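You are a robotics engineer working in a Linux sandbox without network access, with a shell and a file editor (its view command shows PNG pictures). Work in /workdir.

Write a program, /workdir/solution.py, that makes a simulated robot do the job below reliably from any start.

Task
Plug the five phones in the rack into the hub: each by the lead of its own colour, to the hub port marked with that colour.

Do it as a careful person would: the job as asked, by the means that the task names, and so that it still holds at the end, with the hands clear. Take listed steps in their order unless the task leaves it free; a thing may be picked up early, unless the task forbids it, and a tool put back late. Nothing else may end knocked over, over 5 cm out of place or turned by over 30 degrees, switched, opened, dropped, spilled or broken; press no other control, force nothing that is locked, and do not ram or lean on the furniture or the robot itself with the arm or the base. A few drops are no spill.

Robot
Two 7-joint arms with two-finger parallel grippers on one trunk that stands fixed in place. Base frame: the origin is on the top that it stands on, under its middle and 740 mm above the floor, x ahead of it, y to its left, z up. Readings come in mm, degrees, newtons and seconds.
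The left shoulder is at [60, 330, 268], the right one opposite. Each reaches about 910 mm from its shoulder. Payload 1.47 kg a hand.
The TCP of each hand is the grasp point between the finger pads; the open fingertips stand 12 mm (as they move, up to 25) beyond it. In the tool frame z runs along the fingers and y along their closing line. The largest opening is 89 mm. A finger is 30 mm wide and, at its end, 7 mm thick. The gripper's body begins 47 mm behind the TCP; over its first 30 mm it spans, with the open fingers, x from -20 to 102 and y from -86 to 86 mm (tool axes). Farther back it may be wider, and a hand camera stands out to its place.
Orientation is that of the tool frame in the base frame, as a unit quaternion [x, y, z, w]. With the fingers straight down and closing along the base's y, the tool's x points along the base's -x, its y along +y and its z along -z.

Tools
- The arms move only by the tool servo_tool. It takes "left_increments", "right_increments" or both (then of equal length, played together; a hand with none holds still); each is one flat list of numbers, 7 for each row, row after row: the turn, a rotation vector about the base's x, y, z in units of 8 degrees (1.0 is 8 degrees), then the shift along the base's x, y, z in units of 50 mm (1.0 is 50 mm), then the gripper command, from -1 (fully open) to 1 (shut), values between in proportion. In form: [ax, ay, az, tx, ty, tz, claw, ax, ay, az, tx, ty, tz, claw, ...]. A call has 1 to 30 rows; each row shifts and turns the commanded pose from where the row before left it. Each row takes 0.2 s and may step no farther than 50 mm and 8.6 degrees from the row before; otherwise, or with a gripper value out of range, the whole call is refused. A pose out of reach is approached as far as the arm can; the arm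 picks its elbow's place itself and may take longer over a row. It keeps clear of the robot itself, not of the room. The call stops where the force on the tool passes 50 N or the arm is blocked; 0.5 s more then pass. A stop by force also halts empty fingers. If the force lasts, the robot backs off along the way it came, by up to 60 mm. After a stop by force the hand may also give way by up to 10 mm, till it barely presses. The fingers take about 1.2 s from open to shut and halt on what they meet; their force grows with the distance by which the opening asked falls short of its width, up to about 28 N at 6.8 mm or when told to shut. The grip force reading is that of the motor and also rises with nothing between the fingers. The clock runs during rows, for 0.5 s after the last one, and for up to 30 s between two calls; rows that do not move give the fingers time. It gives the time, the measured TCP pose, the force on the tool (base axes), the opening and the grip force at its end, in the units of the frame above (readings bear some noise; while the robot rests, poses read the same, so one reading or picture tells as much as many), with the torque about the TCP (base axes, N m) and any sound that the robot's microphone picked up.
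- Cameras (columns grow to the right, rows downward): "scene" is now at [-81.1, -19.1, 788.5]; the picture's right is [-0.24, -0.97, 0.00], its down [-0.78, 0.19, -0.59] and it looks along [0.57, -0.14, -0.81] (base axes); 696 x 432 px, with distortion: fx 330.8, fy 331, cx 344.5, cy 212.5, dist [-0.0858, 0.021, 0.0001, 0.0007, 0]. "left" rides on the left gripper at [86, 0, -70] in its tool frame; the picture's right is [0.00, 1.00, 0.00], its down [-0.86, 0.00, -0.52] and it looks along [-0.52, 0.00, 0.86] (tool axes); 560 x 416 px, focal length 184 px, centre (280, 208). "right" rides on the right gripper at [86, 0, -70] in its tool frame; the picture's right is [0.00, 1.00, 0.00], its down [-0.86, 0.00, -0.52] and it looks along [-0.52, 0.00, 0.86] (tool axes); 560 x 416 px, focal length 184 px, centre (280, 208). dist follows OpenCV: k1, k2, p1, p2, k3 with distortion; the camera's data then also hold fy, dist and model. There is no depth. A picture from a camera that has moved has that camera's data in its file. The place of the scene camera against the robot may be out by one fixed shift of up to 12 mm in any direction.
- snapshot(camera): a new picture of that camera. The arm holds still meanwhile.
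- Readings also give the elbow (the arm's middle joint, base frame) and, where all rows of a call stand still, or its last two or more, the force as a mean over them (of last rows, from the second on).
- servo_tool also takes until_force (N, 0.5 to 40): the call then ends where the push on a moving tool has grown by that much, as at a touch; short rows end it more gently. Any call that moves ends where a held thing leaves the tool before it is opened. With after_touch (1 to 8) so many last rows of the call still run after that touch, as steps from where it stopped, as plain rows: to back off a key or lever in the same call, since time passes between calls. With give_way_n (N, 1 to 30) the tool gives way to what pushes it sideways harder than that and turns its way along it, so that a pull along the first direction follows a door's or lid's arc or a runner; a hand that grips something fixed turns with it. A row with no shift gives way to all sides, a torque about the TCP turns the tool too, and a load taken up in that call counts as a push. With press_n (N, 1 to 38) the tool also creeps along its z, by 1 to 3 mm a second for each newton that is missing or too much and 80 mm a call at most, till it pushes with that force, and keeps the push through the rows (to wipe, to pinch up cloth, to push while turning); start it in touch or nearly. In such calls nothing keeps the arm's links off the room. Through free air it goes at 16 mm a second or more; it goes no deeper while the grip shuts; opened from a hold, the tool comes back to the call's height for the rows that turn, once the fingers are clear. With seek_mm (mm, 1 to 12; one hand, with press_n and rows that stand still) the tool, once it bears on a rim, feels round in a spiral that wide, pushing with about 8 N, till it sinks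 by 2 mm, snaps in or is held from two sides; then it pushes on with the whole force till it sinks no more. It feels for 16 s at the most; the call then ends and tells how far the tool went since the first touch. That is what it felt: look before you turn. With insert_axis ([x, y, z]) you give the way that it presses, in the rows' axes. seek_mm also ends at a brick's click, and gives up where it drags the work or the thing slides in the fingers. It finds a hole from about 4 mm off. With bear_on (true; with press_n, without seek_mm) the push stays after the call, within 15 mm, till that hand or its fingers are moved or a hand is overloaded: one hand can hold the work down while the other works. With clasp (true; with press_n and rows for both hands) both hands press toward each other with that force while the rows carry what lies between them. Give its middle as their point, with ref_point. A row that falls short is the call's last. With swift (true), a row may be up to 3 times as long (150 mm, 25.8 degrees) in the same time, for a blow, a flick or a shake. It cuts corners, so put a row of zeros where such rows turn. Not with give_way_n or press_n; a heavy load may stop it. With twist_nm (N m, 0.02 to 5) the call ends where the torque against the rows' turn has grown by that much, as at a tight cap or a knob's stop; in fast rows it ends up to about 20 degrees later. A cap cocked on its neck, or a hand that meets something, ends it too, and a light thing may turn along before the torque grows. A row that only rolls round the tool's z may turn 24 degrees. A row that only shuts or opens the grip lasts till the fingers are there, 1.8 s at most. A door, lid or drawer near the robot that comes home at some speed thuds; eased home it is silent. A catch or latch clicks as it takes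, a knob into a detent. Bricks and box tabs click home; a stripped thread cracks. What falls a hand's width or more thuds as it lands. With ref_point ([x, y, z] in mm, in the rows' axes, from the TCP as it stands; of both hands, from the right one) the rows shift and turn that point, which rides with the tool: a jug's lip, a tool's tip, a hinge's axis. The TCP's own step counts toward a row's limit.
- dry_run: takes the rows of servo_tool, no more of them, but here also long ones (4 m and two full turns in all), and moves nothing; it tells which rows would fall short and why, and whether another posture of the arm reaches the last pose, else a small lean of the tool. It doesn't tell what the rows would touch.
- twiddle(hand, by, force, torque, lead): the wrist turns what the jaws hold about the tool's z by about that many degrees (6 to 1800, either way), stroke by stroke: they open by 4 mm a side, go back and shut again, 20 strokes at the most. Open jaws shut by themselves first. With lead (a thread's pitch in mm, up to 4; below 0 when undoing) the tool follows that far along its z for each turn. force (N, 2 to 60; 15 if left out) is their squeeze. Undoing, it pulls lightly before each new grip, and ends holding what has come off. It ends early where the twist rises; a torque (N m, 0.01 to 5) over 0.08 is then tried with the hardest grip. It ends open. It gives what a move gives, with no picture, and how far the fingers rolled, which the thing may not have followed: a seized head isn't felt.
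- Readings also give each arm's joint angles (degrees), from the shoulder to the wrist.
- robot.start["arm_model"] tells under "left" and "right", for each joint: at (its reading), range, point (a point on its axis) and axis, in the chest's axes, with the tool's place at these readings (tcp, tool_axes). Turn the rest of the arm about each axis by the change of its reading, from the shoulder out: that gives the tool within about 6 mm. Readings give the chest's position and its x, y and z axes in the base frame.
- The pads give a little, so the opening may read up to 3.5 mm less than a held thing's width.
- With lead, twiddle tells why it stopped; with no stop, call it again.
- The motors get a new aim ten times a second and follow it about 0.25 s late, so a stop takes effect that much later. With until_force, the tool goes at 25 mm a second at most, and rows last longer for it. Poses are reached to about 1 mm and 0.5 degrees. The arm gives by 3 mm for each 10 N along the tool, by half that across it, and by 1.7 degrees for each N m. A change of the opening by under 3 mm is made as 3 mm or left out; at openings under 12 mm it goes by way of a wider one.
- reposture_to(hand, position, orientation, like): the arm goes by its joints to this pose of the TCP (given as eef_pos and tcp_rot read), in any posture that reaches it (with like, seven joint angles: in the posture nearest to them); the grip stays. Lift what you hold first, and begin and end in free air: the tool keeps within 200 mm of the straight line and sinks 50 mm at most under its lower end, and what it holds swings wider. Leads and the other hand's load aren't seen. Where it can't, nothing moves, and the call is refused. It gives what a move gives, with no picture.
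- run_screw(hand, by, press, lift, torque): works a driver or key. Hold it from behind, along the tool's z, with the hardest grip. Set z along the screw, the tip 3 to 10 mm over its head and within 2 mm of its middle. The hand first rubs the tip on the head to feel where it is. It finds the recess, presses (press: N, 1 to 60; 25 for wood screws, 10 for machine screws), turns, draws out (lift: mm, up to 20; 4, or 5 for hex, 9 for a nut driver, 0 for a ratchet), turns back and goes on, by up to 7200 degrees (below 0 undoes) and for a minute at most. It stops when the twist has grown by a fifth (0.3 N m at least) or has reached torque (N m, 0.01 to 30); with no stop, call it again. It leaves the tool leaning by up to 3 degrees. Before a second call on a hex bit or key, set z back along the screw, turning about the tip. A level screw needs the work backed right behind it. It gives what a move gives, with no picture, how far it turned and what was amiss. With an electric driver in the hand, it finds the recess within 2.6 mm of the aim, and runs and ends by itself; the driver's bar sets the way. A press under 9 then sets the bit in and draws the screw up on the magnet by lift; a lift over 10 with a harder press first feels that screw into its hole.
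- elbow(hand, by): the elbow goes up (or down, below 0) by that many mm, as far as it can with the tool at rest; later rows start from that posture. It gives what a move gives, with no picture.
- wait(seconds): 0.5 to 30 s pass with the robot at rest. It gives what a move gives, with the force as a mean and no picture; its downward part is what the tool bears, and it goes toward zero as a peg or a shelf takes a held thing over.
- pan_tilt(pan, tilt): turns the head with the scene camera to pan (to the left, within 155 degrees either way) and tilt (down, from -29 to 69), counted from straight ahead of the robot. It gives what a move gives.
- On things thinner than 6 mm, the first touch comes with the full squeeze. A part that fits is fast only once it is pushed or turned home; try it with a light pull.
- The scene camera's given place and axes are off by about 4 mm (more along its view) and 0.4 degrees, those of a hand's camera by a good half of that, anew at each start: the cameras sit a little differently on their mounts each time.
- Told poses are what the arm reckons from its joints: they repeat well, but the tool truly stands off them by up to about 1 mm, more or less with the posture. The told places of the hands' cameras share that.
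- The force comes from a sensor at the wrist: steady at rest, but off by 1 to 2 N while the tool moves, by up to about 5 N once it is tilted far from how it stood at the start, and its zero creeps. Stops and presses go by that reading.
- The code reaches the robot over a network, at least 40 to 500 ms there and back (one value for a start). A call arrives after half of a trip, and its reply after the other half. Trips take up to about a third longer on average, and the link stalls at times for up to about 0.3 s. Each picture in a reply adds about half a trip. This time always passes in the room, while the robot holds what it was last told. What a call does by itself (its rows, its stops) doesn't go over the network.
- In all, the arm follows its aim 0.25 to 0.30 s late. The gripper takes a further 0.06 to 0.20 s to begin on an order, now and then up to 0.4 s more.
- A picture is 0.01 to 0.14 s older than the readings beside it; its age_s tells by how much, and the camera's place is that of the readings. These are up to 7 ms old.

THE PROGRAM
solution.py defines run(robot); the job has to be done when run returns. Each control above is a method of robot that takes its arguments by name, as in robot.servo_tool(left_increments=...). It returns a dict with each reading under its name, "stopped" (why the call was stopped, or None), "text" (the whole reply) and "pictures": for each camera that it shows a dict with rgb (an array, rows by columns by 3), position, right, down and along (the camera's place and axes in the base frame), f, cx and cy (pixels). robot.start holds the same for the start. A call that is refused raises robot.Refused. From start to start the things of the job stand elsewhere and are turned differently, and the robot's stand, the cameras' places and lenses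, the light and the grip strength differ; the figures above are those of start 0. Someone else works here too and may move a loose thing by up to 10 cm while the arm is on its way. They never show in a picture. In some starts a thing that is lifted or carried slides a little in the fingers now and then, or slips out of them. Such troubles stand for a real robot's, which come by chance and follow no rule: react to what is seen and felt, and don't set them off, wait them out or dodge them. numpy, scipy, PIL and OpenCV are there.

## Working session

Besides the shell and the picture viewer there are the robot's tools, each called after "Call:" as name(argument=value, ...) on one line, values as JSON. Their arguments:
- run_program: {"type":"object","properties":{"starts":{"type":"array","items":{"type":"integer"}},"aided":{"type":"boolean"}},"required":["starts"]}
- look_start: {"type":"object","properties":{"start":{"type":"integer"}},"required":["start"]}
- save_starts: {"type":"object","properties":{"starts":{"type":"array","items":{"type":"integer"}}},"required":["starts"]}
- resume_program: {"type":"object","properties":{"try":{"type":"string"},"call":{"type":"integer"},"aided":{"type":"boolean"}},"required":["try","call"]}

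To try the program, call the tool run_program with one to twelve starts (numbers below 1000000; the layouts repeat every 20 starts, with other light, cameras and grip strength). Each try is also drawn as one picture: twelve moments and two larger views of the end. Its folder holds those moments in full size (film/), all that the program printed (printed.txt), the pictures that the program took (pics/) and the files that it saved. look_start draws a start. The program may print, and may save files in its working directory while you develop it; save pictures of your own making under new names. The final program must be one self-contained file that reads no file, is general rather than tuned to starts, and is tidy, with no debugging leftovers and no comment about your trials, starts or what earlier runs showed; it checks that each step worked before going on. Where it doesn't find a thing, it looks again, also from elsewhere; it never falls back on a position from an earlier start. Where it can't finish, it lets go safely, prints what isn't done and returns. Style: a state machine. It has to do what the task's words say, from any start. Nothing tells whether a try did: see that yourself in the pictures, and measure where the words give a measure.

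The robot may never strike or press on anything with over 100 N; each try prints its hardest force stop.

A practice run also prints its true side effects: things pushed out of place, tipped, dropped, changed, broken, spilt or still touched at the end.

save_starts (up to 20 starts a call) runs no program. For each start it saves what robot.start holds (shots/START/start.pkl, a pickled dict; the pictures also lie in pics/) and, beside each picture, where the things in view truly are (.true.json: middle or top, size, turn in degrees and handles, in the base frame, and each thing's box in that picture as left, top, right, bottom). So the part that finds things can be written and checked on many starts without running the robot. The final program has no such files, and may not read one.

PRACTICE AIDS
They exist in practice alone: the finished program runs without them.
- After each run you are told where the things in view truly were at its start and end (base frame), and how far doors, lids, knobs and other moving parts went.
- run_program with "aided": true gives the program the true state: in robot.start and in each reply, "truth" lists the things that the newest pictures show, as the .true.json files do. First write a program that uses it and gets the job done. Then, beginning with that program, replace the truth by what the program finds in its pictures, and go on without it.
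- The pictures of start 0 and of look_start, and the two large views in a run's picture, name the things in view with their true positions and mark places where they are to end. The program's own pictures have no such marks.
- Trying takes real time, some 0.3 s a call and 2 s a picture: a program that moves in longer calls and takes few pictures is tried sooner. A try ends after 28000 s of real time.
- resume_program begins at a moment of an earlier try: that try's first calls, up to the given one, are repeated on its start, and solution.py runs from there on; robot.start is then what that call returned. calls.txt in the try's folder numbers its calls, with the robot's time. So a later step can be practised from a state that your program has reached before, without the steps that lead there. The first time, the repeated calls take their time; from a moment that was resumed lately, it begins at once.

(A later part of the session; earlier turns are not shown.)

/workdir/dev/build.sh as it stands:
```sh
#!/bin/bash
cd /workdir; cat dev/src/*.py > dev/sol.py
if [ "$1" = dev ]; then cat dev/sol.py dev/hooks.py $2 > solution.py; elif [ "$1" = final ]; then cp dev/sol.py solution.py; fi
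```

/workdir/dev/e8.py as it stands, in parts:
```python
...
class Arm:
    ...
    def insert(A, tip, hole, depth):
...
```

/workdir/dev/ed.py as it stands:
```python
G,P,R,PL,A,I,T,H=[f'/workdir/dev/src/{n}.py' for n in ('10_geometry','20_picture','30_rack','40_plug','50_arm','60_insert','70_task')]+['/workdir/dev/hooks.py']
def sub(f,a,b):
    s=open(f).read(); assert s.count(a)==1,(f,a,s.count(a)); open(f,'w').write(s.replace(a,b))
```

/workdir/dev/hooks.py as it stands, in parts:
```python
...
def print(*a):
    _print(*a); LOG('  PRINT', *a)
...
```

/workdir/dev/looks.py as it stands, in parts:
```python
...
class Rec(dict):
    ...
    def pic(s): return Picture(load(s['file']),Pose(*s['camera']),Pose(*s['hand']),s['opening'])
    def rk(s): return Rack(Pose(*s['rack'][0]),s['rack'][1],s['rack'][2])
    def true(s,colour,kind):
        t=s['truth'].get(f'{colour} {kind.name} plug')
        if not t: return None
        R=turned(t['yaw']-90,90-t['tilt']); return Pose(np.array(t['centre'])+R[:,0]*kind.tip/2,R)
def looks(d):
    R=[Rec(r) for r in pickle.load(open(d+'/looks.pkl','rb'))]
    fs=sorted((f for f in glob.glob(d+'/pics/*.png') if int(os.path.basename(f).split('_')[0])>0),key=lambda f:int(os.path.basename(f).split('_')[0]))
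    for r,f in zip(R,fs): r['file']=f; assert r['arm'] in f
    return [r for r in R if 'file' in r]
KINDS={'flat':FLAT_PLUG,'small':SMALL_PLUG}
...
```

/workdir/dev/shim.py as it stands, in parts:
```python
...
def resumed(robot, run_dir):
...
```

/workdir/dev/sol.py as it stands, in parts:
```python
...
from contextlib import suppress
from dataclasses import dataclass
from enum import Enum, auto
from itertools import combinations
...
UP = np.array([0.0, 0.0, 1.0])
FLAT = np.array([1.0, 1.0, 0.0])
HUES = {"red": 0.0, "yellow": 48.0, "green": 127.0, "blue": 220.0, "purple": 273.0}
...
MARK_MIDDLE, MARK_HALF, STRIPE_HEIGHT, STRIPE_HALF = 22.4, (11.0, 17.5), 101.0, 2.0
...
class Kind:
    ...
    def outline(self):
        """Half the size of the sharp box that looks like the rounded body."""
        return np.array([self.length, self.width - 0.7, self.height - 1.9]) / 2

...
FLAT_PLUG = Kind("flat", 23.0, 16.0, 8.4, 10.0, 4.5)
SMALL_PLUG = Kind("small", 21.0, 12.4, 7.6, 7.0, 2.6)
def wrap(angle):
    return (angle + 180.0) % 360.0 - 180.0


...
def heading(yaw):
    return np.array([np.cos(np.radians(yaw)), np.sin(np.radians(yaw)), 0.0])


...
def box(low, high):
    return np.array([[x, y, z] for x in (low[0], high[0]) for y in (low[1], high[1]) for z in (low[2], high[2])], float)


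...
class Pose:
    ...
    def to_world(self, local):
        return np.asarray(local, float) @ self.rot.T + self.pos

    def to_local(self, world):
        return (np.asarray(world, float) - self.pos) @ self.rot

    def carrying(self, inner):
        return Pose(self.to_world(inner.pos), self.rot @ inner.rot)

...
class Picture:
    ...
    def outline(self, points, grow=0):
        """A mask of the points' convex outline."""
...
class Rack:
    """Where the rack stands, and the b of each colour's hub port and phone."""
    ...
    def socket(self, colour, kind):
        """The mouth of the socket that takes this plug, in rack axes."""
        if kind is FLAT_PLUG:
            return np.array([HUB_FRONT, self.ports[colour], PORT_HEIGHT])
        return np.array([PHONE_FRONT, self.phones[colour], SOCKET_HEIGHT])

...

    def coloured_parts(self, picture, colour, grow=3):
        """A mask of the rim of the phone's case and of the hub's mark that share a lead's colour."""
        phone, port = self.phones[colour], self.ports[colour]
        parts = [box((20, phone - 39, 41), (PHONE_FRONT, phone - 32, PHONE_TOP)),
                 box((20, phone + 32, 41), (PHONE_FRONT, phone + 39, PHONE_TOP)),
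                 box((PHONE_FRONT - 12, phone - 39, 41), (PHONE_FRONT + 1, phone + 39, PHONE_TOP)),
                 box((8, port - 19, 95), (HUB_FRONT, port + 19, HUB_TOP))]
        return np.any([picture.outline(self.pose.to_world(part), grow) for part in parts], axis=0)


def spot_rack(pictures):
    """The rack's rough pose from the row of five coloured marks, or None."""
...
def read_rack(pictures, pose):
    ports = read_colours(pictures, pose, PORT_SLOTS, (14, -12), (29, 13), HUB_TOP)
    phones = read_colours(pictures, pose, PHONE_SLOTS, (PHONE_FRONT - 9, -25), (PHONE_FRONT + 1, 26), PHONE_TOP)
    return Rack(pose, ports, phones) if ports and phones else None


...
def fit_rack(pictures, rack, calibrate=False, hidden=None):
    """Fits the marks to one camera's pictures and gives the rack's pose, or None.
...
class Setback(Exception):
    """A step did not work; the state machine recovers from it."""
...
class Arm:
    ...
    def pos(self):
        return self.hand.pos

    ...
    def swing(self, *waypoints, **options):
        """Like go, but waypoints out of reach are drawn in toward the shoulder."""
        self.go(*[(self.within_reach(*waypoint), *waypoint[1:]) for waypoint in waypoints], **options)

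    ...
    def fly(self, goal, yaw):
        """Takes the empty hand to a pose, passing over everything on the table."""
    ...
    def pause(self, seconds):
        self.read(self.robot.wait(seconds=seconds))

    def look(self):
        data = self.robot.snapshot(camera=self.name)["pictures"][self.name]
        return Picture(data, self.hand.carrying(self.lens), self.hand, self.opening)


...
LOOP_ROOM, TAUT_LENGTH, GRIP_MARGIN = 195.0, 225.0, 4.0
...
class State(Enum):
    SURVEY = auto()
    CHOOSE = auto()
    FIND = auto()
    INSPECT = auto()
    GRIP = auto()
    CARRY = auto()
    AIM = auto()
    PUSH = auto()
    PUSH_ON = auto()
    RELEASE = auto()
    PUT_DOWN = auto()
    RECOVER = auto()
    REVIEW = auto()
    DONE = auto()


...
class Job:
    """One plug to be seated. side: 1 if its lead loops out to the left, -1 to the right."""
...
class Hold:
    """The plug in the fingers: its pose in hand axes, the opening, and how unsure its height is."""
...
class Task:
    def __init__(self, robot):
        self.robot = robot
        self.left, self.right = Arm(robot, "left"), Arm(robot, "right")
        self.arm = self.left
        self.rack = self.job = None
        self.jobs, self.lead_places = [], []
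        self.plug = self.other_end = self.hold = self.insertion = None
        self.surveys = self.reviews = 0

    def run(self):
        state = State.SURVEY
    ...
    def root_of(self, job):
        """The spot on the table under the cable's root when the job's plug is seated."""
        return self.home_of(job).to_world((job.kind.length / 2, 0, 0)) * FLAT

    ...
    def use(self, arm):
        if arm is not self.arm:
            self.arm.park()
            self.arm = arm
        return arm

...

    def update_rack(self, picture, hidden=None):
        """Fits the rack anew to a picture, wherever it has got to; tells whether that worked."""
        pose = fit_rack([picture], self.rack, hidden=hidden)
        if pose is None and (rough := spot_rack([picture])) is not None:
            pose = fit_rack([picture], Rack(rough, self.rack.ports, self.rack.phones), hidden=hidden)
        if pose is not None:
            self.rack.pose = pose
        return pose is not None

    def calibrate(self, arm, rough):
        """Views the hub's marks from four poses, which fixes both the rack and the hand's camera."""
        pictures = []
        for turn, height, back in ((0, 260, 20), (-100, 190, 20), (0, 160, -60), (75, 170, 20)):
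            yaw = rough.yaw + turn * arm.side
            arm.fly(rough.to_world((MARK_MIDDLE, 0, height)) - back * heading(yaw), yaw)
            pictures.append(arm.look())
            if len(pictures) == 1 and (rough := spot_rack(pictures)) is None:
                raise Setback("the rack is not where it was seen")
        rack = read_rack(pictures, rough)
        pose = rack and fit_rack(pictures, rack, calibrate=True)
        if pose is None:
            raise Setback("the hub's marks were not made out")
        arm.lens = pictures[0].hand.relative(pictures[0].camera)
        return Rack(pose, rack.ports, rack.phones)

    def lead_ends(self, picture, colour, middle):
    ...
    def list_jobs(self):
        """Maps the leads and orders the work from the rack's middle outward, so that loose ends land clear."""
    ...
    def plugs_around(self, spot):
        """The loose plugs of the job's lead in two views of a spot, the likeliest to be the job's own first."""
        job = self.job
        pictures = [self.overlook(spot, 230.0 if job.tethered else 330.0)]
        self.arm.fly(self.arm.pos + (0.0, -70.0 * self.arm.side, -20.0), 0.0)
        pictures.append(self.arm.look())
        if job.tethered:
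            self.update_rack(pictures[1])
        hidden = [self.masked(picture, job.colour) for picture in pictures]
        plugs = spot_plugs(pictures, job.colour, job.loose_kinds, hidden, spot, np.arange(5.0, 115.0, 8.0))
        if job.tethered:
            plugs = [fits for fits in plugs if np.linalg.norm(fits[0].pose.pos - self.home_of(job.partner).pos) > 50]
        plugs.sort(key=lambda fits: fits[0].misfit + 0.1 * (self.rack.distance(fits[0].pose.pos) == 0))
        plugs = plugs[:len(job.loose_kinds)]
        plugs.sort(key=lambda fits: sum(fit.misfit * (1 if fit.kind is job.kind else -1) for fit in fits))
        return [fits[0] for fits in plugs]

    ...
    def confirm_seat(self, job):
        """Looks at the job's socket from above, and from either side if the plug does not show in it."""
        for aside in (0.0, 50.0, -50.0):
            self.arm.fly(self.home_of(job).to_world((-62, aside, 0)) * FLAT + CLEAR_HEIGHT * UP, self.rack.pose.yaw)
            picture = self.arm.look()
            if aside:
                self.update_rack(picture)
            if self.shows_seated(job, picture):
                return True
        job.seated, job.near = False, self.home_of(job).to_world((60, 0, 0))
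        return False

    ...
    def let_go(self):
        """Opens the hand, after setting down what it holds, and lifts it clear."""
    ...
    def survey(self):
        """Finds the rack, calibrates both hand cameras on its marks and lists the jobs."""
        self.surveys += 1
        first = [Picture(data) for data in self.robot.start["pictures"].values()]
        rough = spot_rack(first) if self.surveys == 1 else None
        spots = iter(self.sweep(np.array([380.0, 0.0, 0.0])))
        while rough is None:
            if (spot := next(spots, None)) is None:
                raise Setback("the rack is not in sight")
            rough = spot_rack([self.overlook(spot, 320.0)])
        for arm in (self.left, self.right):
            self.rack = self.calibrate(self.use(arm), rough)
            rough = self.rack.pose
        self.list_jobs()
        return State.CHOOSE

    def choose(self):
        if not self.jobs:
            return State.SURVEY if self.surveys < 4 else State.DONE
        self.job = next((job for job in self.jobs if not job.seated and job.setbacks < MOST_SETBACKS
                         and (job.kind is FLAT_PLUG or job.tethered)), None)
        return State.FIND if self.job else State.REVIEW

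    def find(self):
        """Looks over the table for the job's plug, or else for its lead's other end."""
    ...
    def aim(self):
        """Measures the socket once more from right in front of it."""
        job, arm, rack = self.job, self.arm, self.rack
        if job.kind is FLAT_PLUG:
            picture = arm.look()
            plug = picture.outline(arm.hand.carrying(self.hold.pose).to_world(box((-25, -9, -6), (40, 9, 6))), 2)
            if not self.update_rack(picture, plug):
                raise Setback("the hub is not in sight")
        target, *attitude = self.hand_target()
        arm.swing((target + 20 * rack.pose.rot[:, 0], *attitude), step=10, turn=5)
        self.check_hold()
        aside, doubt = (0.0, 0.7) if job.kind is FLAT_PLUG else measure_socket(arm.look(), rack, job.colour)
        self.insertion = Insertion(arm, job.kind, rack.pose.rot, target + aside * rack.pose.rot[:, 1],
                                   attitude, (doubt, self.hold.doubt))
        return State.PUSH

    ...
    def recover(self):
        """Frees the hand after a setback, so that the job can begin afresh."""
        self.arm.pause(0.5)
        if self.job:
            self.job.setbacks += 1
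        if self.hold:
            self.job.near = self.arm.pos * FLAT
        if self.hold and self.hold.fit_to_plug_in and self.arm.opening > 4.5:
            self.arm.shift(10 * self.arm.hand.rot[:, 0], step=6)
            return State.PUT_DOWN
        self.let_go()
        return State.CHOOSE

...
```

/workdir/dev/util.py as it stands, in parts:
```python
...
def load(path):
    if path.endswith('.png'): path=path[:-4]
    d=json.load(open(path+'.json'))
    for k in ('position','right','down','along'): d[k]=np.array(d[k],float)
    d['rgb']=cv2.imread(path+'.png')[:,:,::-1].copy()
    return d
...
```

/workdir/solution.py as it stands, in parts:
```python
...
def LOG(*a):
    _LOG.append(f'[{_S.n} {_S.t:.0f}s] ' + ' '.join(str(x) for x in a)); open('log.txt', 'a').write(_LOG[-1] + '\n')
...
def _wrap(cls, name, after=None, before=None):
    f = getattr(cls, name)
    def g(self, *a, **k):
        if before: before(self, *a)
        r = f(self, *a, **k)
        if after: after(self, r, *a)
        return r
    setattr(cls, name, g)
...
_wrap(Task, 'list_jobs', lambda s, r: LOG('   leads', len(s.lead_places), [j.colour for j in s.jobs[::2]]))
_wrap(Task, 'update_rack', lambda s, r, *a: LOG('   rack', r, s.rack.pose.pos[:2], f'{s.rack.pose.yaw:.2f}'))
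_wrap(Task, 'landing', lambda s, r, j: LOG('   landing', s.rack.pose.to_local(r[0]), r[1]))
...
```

```bash
cd /workdir; awk '/FIND yellow flat/{f=1} f' runs/028_start104/log.txt | grep -v "true None$" | cut -c1-200 | sed 's/true None//' | head -110
```

```text
[300 459s] FIND yellow flat l [393.2 312.7 170. ] [  3 -22   0 149   0  54  18]
[305 465s]    plug flat [ 289.4 -203.     9.2] [ 3 13 -2] 0.06  other [ 567.8 -195.2   10.8] [-178    0    5]
[305 465s] INSPECT yellow flat r [ 448.4 -127.5  309.8] [ 58  -9 -28 112  -5  76  32]
[313 476s]    plug flat [ 292.3 -202.7    9. ] [2 0 1] 0.06  other [ 567.8 -195.2   10.8] [-178    0    5]
[313 476s] GRIP yellow flat r [ 298.2 -203.2   54.1] [ 52 -20 -28 168 -18  30  39]
[319 485s]    held [ -7.8  -0.  -22.2] [ 0 -1  0] 16.0 True 0.9
[319 485s] CARRY yellow flat r [ 299.9 -202.3   50.5] [ 52 -18 -28 168 -17  30  38]
[319 485s]    landing [ 177.2 -294.8    0. ] -43.06918958518153
[324 501s] AIM yellow flat r [488.2  48.5 165.1] [44 22 -3 98  1 59 26]
[325 501s]    rack True [374. 127.] 15.72
[326 504s] PUSH yellow flat r [483.9  50.1 110.4] [ 44  26  -2 102   1  51  26]
[343 522s]    probe [-0.   0.2] True touch [-2.4 -0.4 -0.2] end [-10.9  -0.7   0.3] rest [ 4.4  1.1 -1.7] F 0.0:-0 -1.0:0 -2.4:3 -3.0:5 -3.6:6 -4.0:9 -5.3:10 -6.1:13 -6.7:15 -7.1:17 -10.3:13 -10.9:15
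[343 522s] RELEASE yellow flat r [453.9  41.  110.1] [ 45  21  -2 111   0  48  27]
[348 527s] FIND yellow small r [387.3  23.  170.5] [ 46   6   1 120   0  54  31]
[352 532s]    rack True [372.2 130.3] 16.73
[352 532s]    plug small [638.2 -87.9   3.3] [120 -10   4] 0.05  other None
[352 532s] INSPECT yellow small r [604.2 -43.6 211.2] [33 30 -7 80  4 71 26]
[360 545s]    plug small [639.1 -89.1   4.9] [118   2   1] 0.06  other None
[360 545s] GRIP yellow small r [636.9 -84.1  49.6] [ 19  42   6  86  -5  52 -92]
[368 556s]    held [ -8.2  -0.  -21.1] [0 2 0] 12.8 True 0.9
[368 556s] CARRY yellow small r [635.1 -82.2  45.8] [ 19  42   6  87  -5  51 -91]
[370 565s] AIM yellow small r [546.4  91.4  69.9] [47 46 -9 77  8 60 20]
[372 566s]    socket (0.0, 2.0)
[372 566s] PUSH yellow small r [553.   92.7  69.2] [47 47 -9 75  8 61 19]
[380 575s]    probe [-0.2 -0.4] False touch [-1.2 -0.5 -0.3] end [-1.5 -0.6  0.9] rest [ 1.5  0.2 -0.8] F 0.2:0 -0.7:1 -1.2:5 -1.3:8 -1.5:12
[388 583s]    probe [ 1.4 -0.2] False touch [-1.2  0.7  1.6] end [-1.3  0.5  1.4] rest [ 3.1  0.3 -0.7] F -0.8:2 -1.2:7 -1.3:10
[395 590s]    probe [ 1.1 -1. ] False touch [-1.2  0.7 -0.4] end [-1.4  0.2  0.7] rest [ 4.1  0.1 -1. ] F -1.2:4 -1.2:9 -1.3:9 -1.4:13
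[405 601s]    probe [-1.7 -0.2] False touch [-1.5 -2.3  0.6] end [-1.7 -2.4  1. ] rest [ 2.9  0.5 -0.9] F -1.4:2 -1.5:7 -1.6:9 -1.7:13
[415 611s]    probe [ 2.2 -0.8] False touch [-1.2  1.3 -0.8] end [-1.5  0.8  0.8] rest [ 0.9  0.6 -0.3] F -1.2:3 -1.3:6 -1.5:10 -1.5:12
[422 618s]    probe [2.2 0. ] False touch [-1.3  1.8  0.2] end [-1.5  1.3  1.2] rest [ 0.4  0.3 -0.1] F -1.3:3 -1.3:4 -1.4:8 -1.5:12
[434 631s]    probe [-1.7 -1.2] False touch [-1.1 -2.6 -0.5] end [-2.1 -3.3  0.6] rest [ 2.2  0.3 -0.6] F -0.9:0 -1.1:4 -1.4:7 -1.5:11 -1.9:13 -2.1:17
[445 642s]    probe [-1.8 -0.2] False touch [-1.5 -1.7  0.9] end [-1.8 -2.2  1.3] rest [ 2.7 -0.1 -1.4] F -1.3:1 -1.5:7 -1.6:9 -1.7:13 -1.8:14
[455 652s]    probe [ 3.2 -0.7] False touch [-1.5  2.5  0.4] end [-1.6  2.8  0.9] rest [ 1.1 -0.  -0.6] F -1.3:2 -1.5:6 -1.6:8 -1.6:13
[466 663s]    probe [-1.2  0.3] False touch [-1.5 -1.   1.3] end [-2.  -1.3  2.2] rest [ 1.4 -0.1 -0.7] F -1.3:1 -1.5:7 -1.6:9 -1.8:12 -2.0:15
[475 673s]    probe [-1.  -1.8] False touch [-1.8 -0.9 -1.3] end [-2.2 -1.6 -0.3] rest [ 1.1  0.1 -0.8] F -1.6:2 -1.8:5 -1.8:7 -1.9:12 -2.0:14 -2.2:17
[486 684s]    probe [ 3.7 -1.2] False touch [-1.4  3.5 -0.9] end [-2.   2.9  0.4] rest [ 0.8  0.1 -0.2] F -1.4:4 -1.6:7 -1.6:8 -1.7:13 -2.0:16
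[496 695s]    probe [-4.  -0.4] False touch [-2.  -4.7  0.2] end [-2.4 -4.9  1.4] rest [ 3.7  0.8 -1.5] F -2.0:3 -2.1:6 -2.2:8 -2.1:13 -2.2:16 -2.4:17
[508 707s]    probe [4.1 0. ] False touch [-1.5  3.9  0.3] end [-2.3  3.4  2.2] rest [ 3.2  0.4 -1.4] F -1.5:3 -1.8:6 -1.8:8 -2.0:12 -2.1:15 -2.3:17
[510 710s]   PRINT Setback in PUSH: the socket was not found by touch
[510 710s] RECOVER yellow small r [543.6  94.   72.1] [47 45 -9 78  8 59 20]
[512 712s] PUT_DOWN yellow small r [552.6  96.5  72.1] [47 47 -9 74  8 61 20]
[512 712s]    landing [ 156.6 -306.2    0. ] -47.267783667607404
[517 730s] FIND yellow small r [ 610.6 -118.3  170.4] [  12   26   11   92   -6   62 -107]
[521 736s]    rack True [373.  128.6] 16.24
[521 736s]    plug small [ 609.2 -112.2    6.9] [100  -7 -17] 0.09  other None
[521 736s] INSPECT yellow small r [590.7 -47.7 209.1] [31 26 -3 85  1 69 27]
[529 748s]    plug small [ 608.5 -114.     4.2] [95 -4 31] 0.14  other None
[529 748s] GRIP yellow small r [ 608.1 -107.6   48.1] [ 18  36   5  98  -4  46 -71]
[535 757s]    held [ -7.7   0.  -23.1] [ 0 -4  0] 7.6 False 0.9
[535 757s] PUT_DOWN yellow small r [ 607.4 -105.2   45.9] [ 18  36   5  98  -4  46 -70]
[535 757s]    landing [ 156.6 -306.2    0. ] -47.75684977915971
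[540 774s] FIND yellow small r [ 609.3 -122.6  170.1] [   0   28   26   93  -13   63 -159]
[544 782s]    rack True [372.1 128. ] 16.11
[544 782s]    plug small [ 605.7 -113.6    7.2] [139  -4 -28] 0.07  other None
[544 782s] INSPECT yellow small r [590.5 -53.2 210.6] [25 26  3 85 -2 69 28]
[552 796s]    plug small [ 606.3 -114.    10. ] [139  -9 -51] 0.16  other None
[552 796s] GRIP yellow small r [ 601.7 -110.7   56. ] [   7   35   17   99  -13   48 -108]
[559 807s]    held [ -8.9  -0.  -17.2] [ 0 -9  0] 7.6 False 1.5
[559 807s] PUT_DOWN yellow small r [ 599.3 -107.6   46.9] [   7   36   17  100  -14   47 -107]
[559 807s]    landing [ 156.6 -306.2    0. ] -47.88742912387588
[564 825s] FIND yellow small r [ 609.3 -124.5  170.1] [  -4   28   30   93  -15   63 -158]
[568 832s]    rack True [372.8 128.2] 16.03
[568 832s]    plug small [ 607.4 -110.6   11.5] [145  -4 -31] 0.07  other None
[568 832s] INSPECT yellow small r [588.2 -52.1 210. ] [23 26  6 85 -3 69 30]
[576 845s]    plug small [ 606.6 -111.8    9.3] [143 -10 -53] 0.16  other None
[576 845s] GRIP yellow small r [ 602.3 -109.3   53.7] [   3   37   23   98  -18   49 -110]
[582 854s]    held [ -9.    0.  -17.2] [  0 -10   0] 7.6 False 1.5
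[582 854s] PUT_DOWN yellow small r [ 599.1 -107.3   46.8] [   3   37   22  100  -18   47 -109]
[582 854s]    landing [ 156.6 -306.2    0. ] -47.96926743365015
[587 872s] FIND yellow small r [ 606.7 -122.9  170.1] [  -7   29   34   93  -18   64 -156]
[591 879s]    rack True [371.9 129.2] 16.08
[591 879s]    plug small [ 604.8 -110.7    9.5] [145   4 -29] 0.07  other None
[591 879s] INSPECT yellow small r [588.1 -53.  210.4] [20 26 10 86 -4 69 31]
[599 893s]    plug small [ 605.  -111.3   11. ] [145  -8 -53] 0.17  other None
[599 893s] GRIP yellow small r [ 600.9 -107.6   57.3] [   1   37   26   99  -20   49 -110]
[605 902s]    held [ -8.8  -0.  -16.5] [ 0 -8  0] 7.6 False 1.5
[605 902s] PUT_DOWN yellow small r [ 598.3 -106.5   48.2] [   1   37   25  100  -20   48 -110]
[605 902s]    landing [ 156.6 -306.2    0. ] -47.91797165798802
[610 920s] FIND yellow small r [ 605.8 -123.2  170. ] [ -10   30   38   93  -20   64 -155]
[614 928s]    rack True [371.8 128.5] 16.23
[614 928s]    plug small [ 603.6 -109.5    8.5] [146   5 -30] 0.07  other None
[614 928s] INSPECT yellow small r [587.4 -51.2 210.1] [18 26 13 86 -6 69 31]
[622 943s]    plug small [ 604.1 -110.4   10.3] [146  -9 -50] 0.18  other None
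[622 943s] GRIP yellow small r [ 598.7 -108.1   55.1] [  -2   37   28  100  -22   49 -111]
[628 952s]    held [ -8.5   0.  -16.6] [ 0 -9  0] 7.6 False 1.5
[628 952s] PUT_DOWN yellow small r [ 596.8 -105.6   47.5] [  -1   38   28  100  -23   48 -109]
[628 952s]    landing [ 156.6 -306.2    0. ] -47.767555447930256
[633 970s] FIND yellow small r [ 608.  -121.7  170.2] [ -12   31   42   93  -22   65 -153]
[637 977s]    rack True [372.4 128.5] 15.87
[637 977s]    plug small [ 606.3 -108.6   12.1] [150  -7   1] 0.12  other None
[637 977s] INSPECT yellow small r [590.2 -51.7 210.4] [16 27 15 85 -7 69 32]
[645 991s]    plug small [ 605.5 -110.5    8.4] [143   4  36] 0.17  other None
[645 991s] GRIP yellow small r [ 601.2 -108.6   53.2] [  -4   39   31   99  -26   50 -106]
[652 1002s]    held [ -9.  -0. -17.] [0 2 0] 7.6 False 1.5
[652 1002s] PUT_DOWN yellow small r [ 598.  -105.5   45.5] [  -3   39   31   99  -25   49 -104]
[652 1002s]    landing [ 156.6 -306.2    0. ] -48.128963661168534
[657 1019s] FIND yellow small r [ 607.7 -123.7  170.4] [ -15   32   45   93  -25   65 -152]
[661 1026s]    rack True [372.6 128.2] 16.17
[661 1026s]    plug small [ 604.4 -109.9    9.9] [149  -6   2] 0.12  other None
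[661 1026s] INSPECT yellow small r [587.3 -53.2 210.2] [14 26 18 86 -8 69 33]
[670 1042s]    plug small [ 603.8 -111.5   10. ] [142  -2  52] 0.18  other None
[670 1042s] GRIP yellow small r [ 600.3 -109.2   50.4] [  -7   40   34   99  -28   50 -106]
[676 1052s]    held [ -8.1   0.  -16.5] [ 0 -2  0] 7.6 False 1.5
[676 1052s] PUT_DOWN yellow small r [ 596.8 -106.7   46.7] [  -6   40   33  100  -28   49 -102]
[676 1052s]    landing [ 156.6 -306.2    0. ] -47.826893361636095
[681 1069s] FIND yellow small r [ 608.  -122.7  169.9] [ -17   34   48   92  -27   66 -151]
[685 1076s]    rack True [372.4 128.8] 15.98
[685 1076s]    plug small [ 601.6 -102.9   11.4] [152  -8 -28] 0.08  other None
[685 1076s] INSPECT yellow small r [589.9 -53.2 210. ] [ 13  27  19  85 -10  70  33]
[693 1090s]    plug small [ 601.4 -103.5   10.7] [148  -4 -52] 0.18  other None
```

View /workdir/runs/028_start104/film.png

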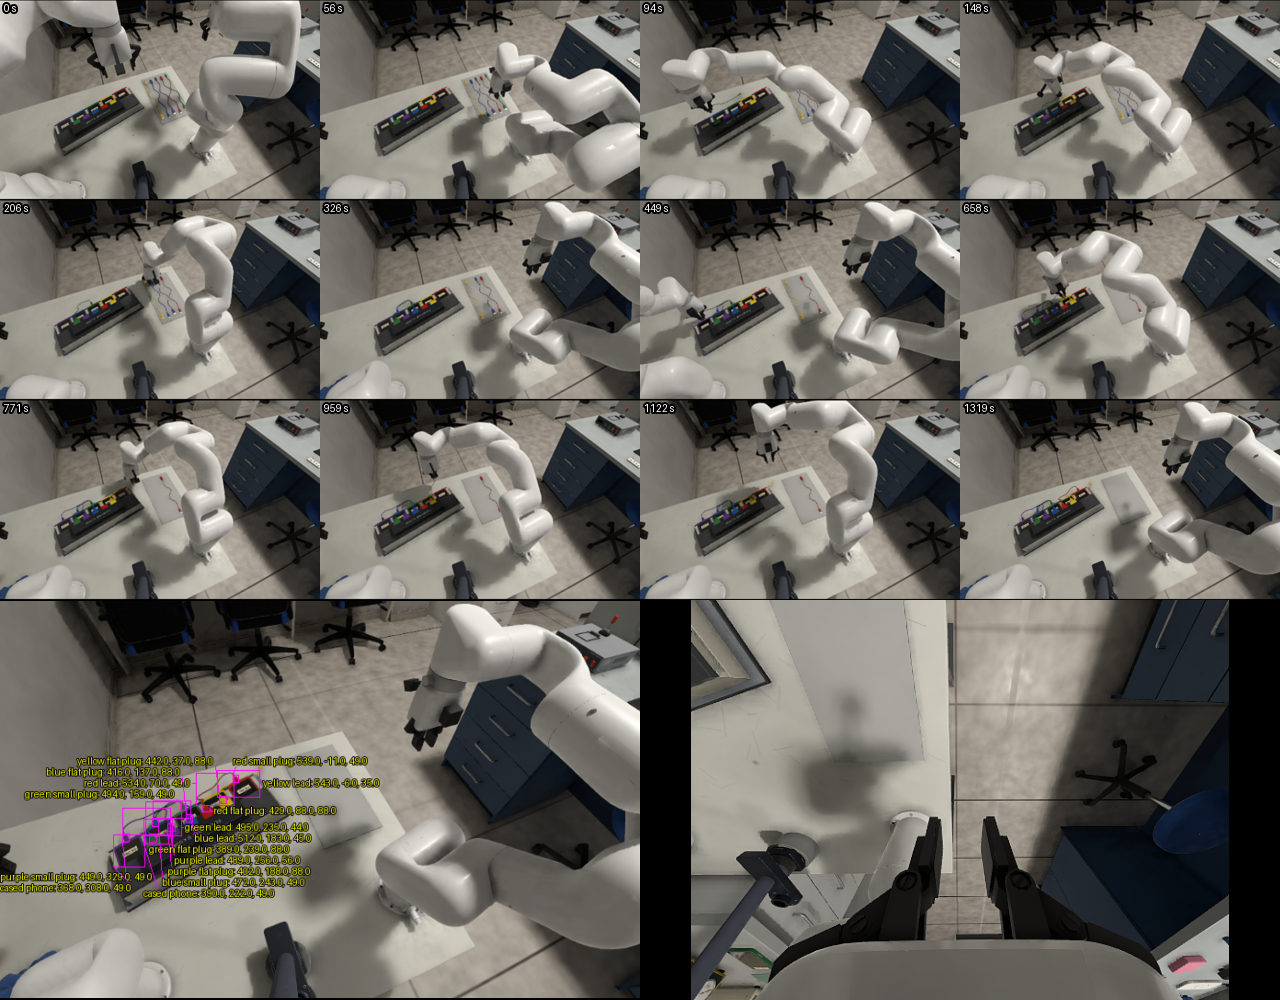

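```bash
cd /workdir; cat dev/looks.py; cat dev/t37.py; nproc
```

```text
"""looks(run_dir) -> list of records with .pic() giving the calibrated Picture"""
import sys,glob,pickle,os; sys.path.insert(0,'/workdir/dev')
from sol import *
from util import load
np.set_printoptions(precision=1, suppress=True, linewidth=220)
class Rec(dict):
    __getattr__=dict.__getitem__
    def pic(s): return Picture(load(s['file']),Pose(*s['camera']),Pose(*s['hand']),s['opening'])
    def rk(s): return Rack(Pose(*s['rack'][0]),s['rack'][1],s['rack'][2])
    def true(s,colour,kind):
        t=s['truth'].get(f'{colour} {kind.name} plug')
        if not t: return None
        R=turned(t['yaw']-90,90-t['tilt']); return Pose(np.array(t['centre'])+R[:,0]*kind.tip/2,R)
def looks(d):
    R=[Rec(r) for r in pickle.load(open(d+'/looks.pkl','rb'))]
    fs=sorted((f for f in glob.glob(d+'/pics/*.png') if int(os.path.basename(f).split('_')[0])>0),key=lambda f:int(os.path.basename(f).split('_')[0]))
    for r,f in zip(R,fs): r['file']=f; assert r['arm'] in f
    return [r for r in R if 'file' in r]
KINDS={'flat':FLAT_PLUG,'small':SMALL_PLUG}
def ps(p): return 'None' if p is None else f'{p.pos} {angles_of(p.rot).round().astype(int)}'
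from looks import *
import sys,re
ims=[];out=[]
for d in sorted(sum([glob.glob(f'/workdir/runs/{a}_start*') for a in sys.argv[1:]],[])):
    L=looks(d); P=pickle.load(open(d+'/presses.pkl','rb')); line=[]
    for r in L:
        if r.where[0]=='aim' and r.job[1]=='small':
            p=r.pic(); rack=r.rk(); colour=r.job[0]
            step, mouth = 0.25, rack.socket(colour, SMALL_PLUG)
            z, b = np.mgrid[-7:7 + step:step, -14:14 + step:step]
            points = rack.pose.to_world(mouth + np.dstack([np.zeros_like(b), b, z]))
            face = p.sample(p.tint(colour), points)
            z, b = np.mgrid[-4.5:4.5 + step:step, -8:8 + step:step]
            hole = (1 - np.tanh((np.abs(b) - 5.5) / 0.8)) * (1 - np.tanh((np.abs(z) - 2.9) / 1.1))
            match = cv2.matchTemplate(face, -hole.astype(np.float32), cv2.TM_CCOEFF_NORMED)
            row, column = np.unravel_index(match.argmax(), match.shape)
            off=(column - (match.shape[1] - 1) / 2) * step; used=off if match.max()>=0.75 else 0
            pp=[q for q in P if q['job']==r.job]; tr=pp[-1]['tr']; i=np.argmax(-np.diff(tr[:,0])*(tr[:-1,3]>6)); true=used+tr[i,1]
            line.append(f'{colour[0]} {match.max():.2f} {off:4.1f}/{true:4.1f} x{len(pp)}'); out.append((match.max(),off,true,len(pp)))
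            if match.max()<0.75 or abs(off-true)>1.5:
                im=p.sample(cv2.imread(r.file),points)[::-1]; f=np.clip(face[::-1]/face.max()*255,0,255).astype(np.uint8)
                im=np.vstack([np.clip(im*2.0,0,255).astype(np.uint8),cv2.cvtColor(f,cv2.COLOR_GRAY2BGR)]); im=cv2.resize(im,None,fx=1.4,fy=1.4); cv2.putText(im,f'{d[-2:]}{colour[0]} {match.max():.2f} {off:.1f}/{true:.1f}',(2,12),0,0.4,(0,255,255),1); ims.append(im)
    print(d[-11:],' | '.join(line))
while len(ims)%8: ims.append(ims[0]*0)
cv2.imwrite('/tmp/a.png',np.vstack([np.hstack(ims[i:i+8]) for i in range(0,len(ims),8)]))
2
```

```bash
cd /workdir/dev; cat > t38.py <<'E'
# b error at the phone's socket for several rack estimates (aided runs)
from looks import *
import sys
out=[]
for d in sorted(sum([glob.glob(f'/workdir/runs/{a}_start*') for a in sys.argv[1:]],[])):
    L=looks(d); first=None
    for i,r in enumerate(L):
        if r.rack and first is None and r.where[0]=='overlook': first=r.rk()
        if r.where[0]=='confirm_seat' and r.job[1]=='flat' and L[i-1].where[0]!='confirm_seat':
            c=r.job[0]
            end=[q for q in L[i:] if q.where[0]=='confirm_seat' and q.job==(c,'small') and q.true(c,SMALL_PLUG) is not None]
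            aim=[q for q in L[i:] if q.where[0]=='aim' and q.job==(c,'small')]
            if not end or not aim: continue
            t=end[0].true(c,SMALL_PLUG).to_world((-10.5,0,0)); hub=r.rk(); p=fit_rack([r.pic()],hub)
            est=[first.pose,hub.pose,p or hub.pose,aim[0].rk().pose]
            e=[q.to_local(t)-hub.socket(c,SMALL_PLUG) for q in est]
            out.append((c,[x[1] for x in e],[x[0] for x in e],[wrap(q.yaw-first.pose.yaw) for q in est],d[-11:]))
pickle.dump(out,open('/tmp/o38.pkl','wb'))
np.set_printoptions(precision=2)
for c in list(HUES)+[None]:
    o=[x for x in out if c in (None,x[0])]
    b=np.array([x[1] for x in o]); a=np.array([x[2] for x in o]); y=np.array([x[3] for x in o])
    print(c,len(o),'b mean',b.mean(0),'sd',b.std(0),'max',np.abs(b).max(0),'| a mean',a.mean(0),'sd',a.std(0),'| yaw',y.mean(0),y.std(0))
E
time python t38.py 021 025 026
```

```text
red 35 b mean [-0.26 -0.86 -0.27 -0.43] sd [0.61 0.92 0.84 1.4 ] max [2.17 3.32 2.52 4.27] | a mean [-0.34 -0.45  0.64 -0.65] sd [0.79 0.7  0.58 1.34] | yaw [0.   0.27 0.01 0.14] [0.   0.19 0.09 0.24]
yellow 36 b mean [-0.26 -0.93 -0.5  -0.99] sd [0.59 0.93 0.88 1.85] max [1.89 2.79 2.53 5.48] | a mean [-0.17  0.17  0.62 -0.99] sd [0.64 0.74 0.5  1.74] | yaw [0.   0.3  0.09 0.34] [0.   0.16 0.09 0.36]
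green 35 b mean [-0.29  0.09 -0.17 -0.65] sd [0.6  0.8  0.85 1.32] max [1.62 2.34 2.14 4.29] | a mean [0.65 0.25 0.61 0.08] sd [0.58 1.02 0.67 1.  ] | yaw [ 0.   -0.12  0.04  0.21] [0.   0.15 0.09 0.47]
blue 36 b mean [-0.03 -0.22  0.19 -0.29] sd [0.68 0.87 0.91 0.93] max [2.25 2.92 2.73 2.46] | a mean [ 0.3   0.53  0.61 -0.3 ] sd [0.87 1.11 0.97 1.  ] | yaw [ 0.    0.14 -0.03  0.05] [0.   0.17 0.09 0.42]
purple 36 b mean [ 0.07  0.68  0.2  -0.1 ] sd [0.67 0.86 0.9  1.  ] max [1.98 2.53 3.12 2.45] | a mean [ 0.12 -0.13  0.74 -0.37] sd [0.93 0.9  0.97 1.14] | yaw [ 0.   -0.17  0.01 -0.08] [0.   0.15 0.1  0.38]
None 178 b mean [-0.15 -0.25 -0.11 -0.49] sd [0.65 1.07 0.92 1.38] max [2.25 3.32 3.12 5.48] | a mean [ 0.11  0.08  0.65 -0.45] sd [0.85 0.97 0.77 1.32] | yaw [0.   0.08 0.03 0.13] [0.   0.26 0.1  0.41]
real	0m35.518s
user	0m52.427s
sys	0m1.025s
```

```bash
cd /workdir/dev; cat > t39.py <<'E'
# where the plug really entered (told TCP), relative to targets from the survey pose or the refit pose
from looks import *
import sys,re
out=[];shift=[]
for d in sorted(sum([glob.glob(f'/workdir/runs/{a}_start*') for a in sys.argv[1:]],[])):
    L=looks(d); P=pickle.load(open(d+'/presses.pkl','rb')); first=[r for r in L if r.rack and r.where[0]=='overlook'][0].rk()
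    corners=[(116,-176,49),(116,176,49)]
    for i,r in enumerate(L):
        if r.where[0]=='confirm_seat' and L[i-1].where[0]!='confirm_seat':
            c,k=r.job; pp=[q for q in P if q['job']==r.job and q['n']<r.n and q['ok']]
            if not pp: continue
            tr=pp[-1]['tr']; j=np.argmax(-np.diff(tr[:,0])*(tr[:-1,3]>6)); b=tr[j,1]; rk=r.rk(); m=rk.socket(c,KINDS[k])
            dd=first.pose.to_local(rk.pose.to_world(m))-m
            p=fit_rack([r.pic()],first); s=np.abs(p.to_world(corners)-first.pose.to_world(corners)).max() if p else -1
            out.append((c,k,b,b+dd[1],s,np.abs(rk.pose.to_world(corners)-first.pose.to_world(corners)).max()))
np.set_printoptions(precision=2)
for c in list(HUES)+[None]:
    o=np.array([x[2:4] for x in out if c in (None,x[0]) and x[1]=='flat']); print(c,len(o),o.mean(0),o.std(0),np.abs(o).max(0))
for k in KINDS:
    s=np.array([x[4] for x in out if x[1]==k]); print(k,'confirm-view refit: failed',(s<0).sum(),'shift pct',np.percentile(s[s>=0],[50,90,99,100]))
    s=np.array([x[5] for x in out if x[1]==k]); print(k,'used refit shift pct',np.percentile(s[s>=0],[50,90,99,100]))
E
time python t39.py 021 025 028
```

```text
red 36 [-0.71 -0.53] [0.51 0.31] [1.91 1.12]
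yellow 36 [-0.59 -0.43] [0.54 0.28] [2.03 1.07]
green 36 [-0.27 -0.51] [0.55 0.25] [1.73 0.95]
blue 36 [-0.42 -0.45] [0.45 0.34] [1.35 1.23]
purple 36 [-0.29 -0.66] [0.42 0.26] [1.22 1.16]
None 180 [-0.46 -0.51] [0.53 0.3 ] [2.03 1.23]
flat confirm-view refit: failed 0 shift pct [0.89 1.78 2.57 3.76]
flat used refit shift pct [1.17 2.51 3.54 4.11]
small confirm-view refit: failed 0 shift pct [1.32 2.7  3.77 4.43]
small used refit shift pct [1.85 3.36 4.94 6.06]
real	1m0.663s
user	1m14.802s
sys	0m1.282s
```

```bash
cd /workdir/dev
cat > t40.py <<'E'
from looks import *
import sys
out=[]
for d in sorted(sum([glob.glob(f'/workdir/runs/{a}_start*') for a in sys.argv[1:]],[])):
    L=looks(d); first=[r for r in L if r.rack and r.where[0]=='overlook'][0].rk()
    S=np.array([first.socket(c,k) for c in HUES for k in (FLAT_PLUG,SMALL_PLUG)])
    for i,r in enumerate(L):
        w=r.where[0]
        if (w=='plugs_around' and r.job[1]=='small') or w in('confirm_seat','review') or (w=='aim' and r.job[1]=='flat'):
            p=r.pic(); hid=None
            if w=='aim': hid=p.outline(p.hand.carrying(Pose(*r.held[1])).to_world(box((-25,-9,-6),(40,9,6))),2)
            q=fit_rack([p],first,hidden=hid)
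            if q is None: out.append((w,r.job and r.job[1],None,None)); continue
            a,b=first.pose.to_world(S),q.to_world(S)
            out.append((w,r.job and r.job[1],np.linalg.norm(a-b,axis=1),np.linalg.norm(a-p.camera.pos,axis=1)))
pickle.dump(out,open('/tmp/o40.pkl','wb'))
for key in sorted({(o[0],o[1] if o[0]!='review' else '') for o in out}):
    o=[x for x in out if x[0]==key[0] and (x[1]==key[1] or key[0]=='review')]; n=sum(x[2] is None for x in o); o=[x for x in o if x[2] is not None]
    print(key,len(o),'failed',n,'dist',np.percentile([x[3].min() for x in o],[0,50,100]).round(),'shift max',np.percentile([x[2].max() for x in o],[50,90,99,100]),
          'rel',np.percentile([(x[2]/x[3]).max()*100 for x in o],[50,90,99,100]))
E
time python t40.py 025 028
```

```text
('aim', 'flat') 120 failed 0 dist [186. 196. 202.] shift max [1.4 2.7 3.9 4.6] rel [0.6 1.  1.4 1.5]
('confirm_seat', 'flat') 120 failed 0 dist [150. 157. 161.] shift max [1.  2.  3.1 3.9] rel [0.5 0.9 1.5 1.5]
('confirm_seat', 'small') 121 failed 0 dist [185. 193. 198.] shift max [1.4 3.  4.4 4.6] rel [0.5 1.  1.5 1.8]
('plugs_around', 'small') 128 failed 1 dist [261. 275. 298.] shift max [ 2.1  4.6  7.8 10. ] rel [0.7 1.4 2.1 2.6]
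('review', '') 72 failed 0 dist [188. 195. 201.] shift max [1.6 2.7 4.6 5.2] rel [0.6 1.1 1.6 1.8]
real	1m12.028s
user	1m24.205s
sys	0m0.491s
```

```bash
cd /workdir; python - <<'E'
import sys; sys.path.insert(0,'dev')
from ed import *
sub(R,'''    def coloured_parts(self''','''    def differs_from(self, pose, eye):
        """Whether a pose seen from that point puts any socket farther off than such a view can err."""
        sockets = [self.socket(colour, kind) for colour in HUES for kind in (FLAT_PLUG, SMALL_PLUG)]
        here, there = self.pose.to_world(sockets), pose.to_world(sockets)
        return bool(np.any(np.linalg.norm(there - here, axis=1) > 0.018 * np.linalg.norm(here - eye, axis=1)))

    def coloured_parts(self''')
sub(T,'''    def update_rack(self, picture, hidden=None):
        """Fits the rack anew to a picture, wherever it has got to; tells whether that worked."""
        pose = fit_rack([picture], self.rack, hidden=hidden)
        if pose is None and (rough := spot_rack([picture])) is not None:
            pose = fit_rack([picture], Rack(rough, self.rack.ports, self.rack.phones), hidden=hidden)
        if pose is not None:
            self.rack.pose = pose
        return pose is not None

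    def calibrate(self, arm, rough):
        """Views the hub's marks from four poses, which fixes both the rack and the hand's camera."""
        pictures = []
        for turn, height, back in ((0, 260, 20), (-100, 190, 20), (0, 160, -60), (75, 170, 20)):
            yaw = rough.yaw + turn * arm.side
            arm.fly(rough.to_world((MARK_MIDDLE, 0, height)) - back * heading(yaw), yaw)
            pictures.append(arm.look())
            if len(pictures) == 1 and (rough := spot_rack(pictures)) is None:
                raise Setback("the rack is not where it was seen")
        rack = read_rack(pictures, rough)
''','''    def follow_rack(self, picture, hidden=None):
        """Checks the rack against a picture and follows it if it has moved; tells whether it was made out."""
        pose = fit_rack([picture], self.rack, hidden=hidden)
        if pose is None and (rough := spot_rack([picture])) is not None:
            pose = fit_rack([picture], replace(self.rack, pose=rough), hidden=hidden)
        if pose is not None and self.rack.differs_from(pose, picture.camera.pos):
            self.rack.pose, self.rack_is_sure = pose, False
        return pose is not None

    def circle_hub(self, arm, rough):
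        """Pictures of the hub's marks from four poses, and the rack's rough pose in the first."""
        pictures = []
        for turn, height, back in ((0, 260, 20), (-100, 190, 20), (0, 160, -60), (75, 170, 20)):
            yaw = rough.yaw + turn * arm.side
            arm.fly(rough.to_world((MARK_MIDDLE, 0, height)) - back * heading(yaw), yaw)
            pictures.append(arm.look())
            if len(pictures) == 1 and (rough := spot_rack(pictures)) is None:
                raise Setback("the rack is not where it was seen")
        return pictures, rough

    def calibrate(self, arm, rough):
        """Fixes both the rack and the place of the hand's camera by the hub's marks."""
        pictures, rough = self.circle_hub(arm, rough)
        rack = read_rack(pictures, rough)
''')
sub(T,"        return Rack(pose, rack.ports, rack.phones)\n","        return replace(rack, pose=pose)\n")
sub(G,"from dataclasses import dataclass\n","from dataclasses import dataclass, replace\n")
sub(T,'''        if job.tethered:
            self.update_rack(pictures[1])
''','')
sub(T,'''            if aside:
                self.update_rack(picture)
''','''            self.follow_rack(picture)
''')
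sub(T,'''        return State.FIND if self.job else State.REVIEW

''','''        if self.job is None:
            return State.REVIEW
        return State.FIND if self.rack_is_sure else State.RESURVEY

    def resurvey(self):
        """Measures the rack anew after a setback, or when a picture has shown it elsewhere."""
        pictures, rough = self.circle_hub(self.use(self.right), self.rack.pose)
        pose = fit_rack(pictures, replace(self.rack, pose=rough))
        if pose is None:
            raise Setback("the hub's marks were not made out")
        self.rack.pose, self.rack_is_sure = pose, True
        return State.FIND

''')
sub(T,"    CHOOSE = auto()\n","    CHOOSE = auto()\n    RESURVEY = auto()\n")
sub(T,"        self.surveys = self.reviews = 0\n","        self.surveys = self.reviews = 0\n        self.rack_is_sure = False\n")
sub(T,"        self.list_jobs()\n        return State.CHOOSE","        self.rack_is_sure = True\n        self.list_jobs()\n        return State.CHOOSE")
sub(T,"if not self.update_rack(picture, plug):","if not self.follow_rack(picture, plug):")
sub(T,"            self.update_rack(picture)\n            for job in self.jobs:","            self.follow_rack(picture)\n            for job in self.jobs:")
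sub(T,"        self.arm.pause(0.5)\n        if self.job:","        self.arm.pause(0.5)\n        self.rack_is_sure = False\n        if self.job:")
sub(H,"_wrap(Task, 'update_rack', lambda s, r, *a: LOG('   rack', r, s.rack.pose.pos[:2], f'{s.rack.pose.yaw:.2f}'))",
 "_wrap(Task, 'follow_rack', lambda s, r, *a: (not r or not s.rack_is_sure) and LOG('   rack MOVED?', r, s.rack.pose.pos[:2], f'{s.rack.pose.yaw:.2f}'))\n_wrap(Task, 'resurvey', lambda s, r: LOG('   rack resurveyed', s.rack.pose.pos[:2], f'{s.rack.pose.yaw:.2f}'))")
E
bash dev/build.sh; cat > dev/x3.py <<'E'
# resume experiment: flatten a tethered plug held on edge
def show(robot,t,colour,tag):
    arm=t.arm; r=robot.snapshot(camera=arm.name)
    for x in r.get('truth',[]):
        if x['name']==f'{colour} small plug': print(tag,x['centre'],'yaw',x['yaw']-90,'tilt',x['tilt'],'local',t.rack.pose.to_local(x['centre']).round()); return x
    print(tag,'not seen')
def run(robot):
    t=resumed(robot,RUN); arm=t.arm=getattr(t,ARM); arm.claw=1.0; rack=t.rack
    job=Job(COL,SMALL_PLUG,SIDE,None); job.partner=Job(COL,FLAT_PLUG,SIDE,None,job,True); t.job=job
    root=t.root_of(job.partner); t.hold=Hold(Pose(np.array([-8.,0,-21]),np.eye(3)),arm.opening,1,False)
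    print('opening',arm.opening,arm.pos,arm.yaw)
    experiment(robot,t,arm,rack,root)
    arm.fly(arm.pos*FLAT+170*UP,rack.pose.yaw-100*SIDE); show(robot,t,COL,'end')
RUN,ARM,COL,SIDE='028_start104','right','yellow',-1.0
E
cat > dev/x3a.py <<'E'
def experiment(robot,t,arm,rack,root):
    y=rack.pose.yaw; ahead=root+TAUT_LENGTH*rack.pose.rot[:,0]; near=root+TAUT_LENGTH*heading(y-58)
    arm.swing((arm.pos*FLAT+110*UP,arm.yaw),(ahead+110*UP,y+172),step=12,turn=6); show(robot,t,COL,'ahead')
    arm.swing((near+95*UP,y+172),(near+70*UP,y+172,0,30*SIDE),step=12,turn=6)
    t.let_go()
E
cat dev/sol.py dev/shim.py dev/x3.py dev/x3a.py > solution.py; sed -n 533,537p runs/028_start104/calls.txt
```

```text
533 754.0 s servo_tool
534 755.5 s servo_tool
535 756.9 s servo_tool
536 763.6 s servo_tool
537 766.2 s servo_tool
```

Call:
resume_program(try="028_start104", call=535, aided=true)

```text
start 104: the program ran to its end; ended at 779 s after 9 calls; force stops 0; side effects: none; picture: runs/029_start104/film.png
truly, at the start (base frame, mm): green lead middle [439.0, -352.0, 7.0]; green flat plug middle [296.0, -355.0, 9.0], turned 91.0 degrees; green small plug middle [580.0, -348.0, 9.0], turned -89.0 degrees; red lead middle [426.0, -314.0, 7.0]; red flat plug middle [570.0, -310.0, 9.0], turned -89.0 degrees; red small plug middle [285.0, -317.0, 9.0], turned 91.0 degrees; purple lead middle [436.0, -276.0, 7.0]; purple flat plug middle [293.0, -279.0, 9.0], turned 91.0 degrees; purple small plug middle [577.0, -272.0, 9.0], turned -89.0 degrees; blue lead middle [422.0, -238.0, 7.0]; blue flat plug middle [566.0, -234.0, 9.0], turned -89.0 degrees; blue small plug middle [281.0, -241.0, 9.0], turned 91.0 degrees; yellow lead middle [432.0, -200.0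, 7.0]; yellow flat plug middle [288.0, -203.0, 9.0], turned 91.0 degrees; yellow small plug middle [573.0, -196.0, 9.0], turned -89.0 degrees; flashing hub middle [376.0, 128.0, 86.0], turned 105.0 degrees
truly, at the end (base frame, mm): green lead middle [495.0, 234.0, 44.0]; green flat plug middle [389.0, 239.0, 88.0], turned 108.0 degrees; green small plug middle [494.0, 159.0, 49.0], turned 107.0 degrees; red lead middle [426.0, -314.0, 7.0]; red flat plug middle [570.0, -310.0, 9.0], turned -89.0 degrees; red small plug middle [285.0, -317.0, 9.0], turned 91.0 degrees; purple lead middle [489.0, 256.0, 56.0]; purple flat plug middle [402.0, 188.0, 88.0], turned 104.0 degrees; purple small plug middle [449.0, 329.0, 49.0], turned 105.0 degrees; blue lead middle [512.0, 183.0, 45.0]; blue flat plug middle [416.0, 138.0, 88.0], turned 103.0 degrees; blue small plug middle [472.0, 244.0, 49.0], turned 104.0 degrees; yellow lead middle [551.0, 7.0, 35.0]; yellow flat plug middle [442.0, 37.0, 88.0], turned 104.0 degrees; yellow small plug middle [628.0, -86.0, 8.0], turned -132.0 degrees; cased phone middle [458.0, -33.0, 49.0], turned 105.0 degrees
opening 7.6 [ 607.3 -105.5   45.6] 94.62009367262196
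ahead [649.0, 76.0, 91.0] yaw -269.0 tilt 94 local [ 252. -121.   91.]
end [628.0, -86.0, 8.0] yaw -222.0 tilt 85 local [ 189. -272.    8.]
```

```bash
cd /workdir; ls runs/029_start104/pics; python - <<'E'
import cv2,glob,numpy as np
fs=sorted(glob.glob('runs/029_start104/pics/*right.png'))[-2:]
ims=[cv2.resize(cv2.imread(f),None,fx=1.3,fy=1.3,interpolation=cv2.INTER_CUBIC) for f in fs]
cv2.imwrite('/tmp/a.png',np.hstack(ims))
E
```

```text
590_right.json
590_right.png
597_right.json
597_right.png
```

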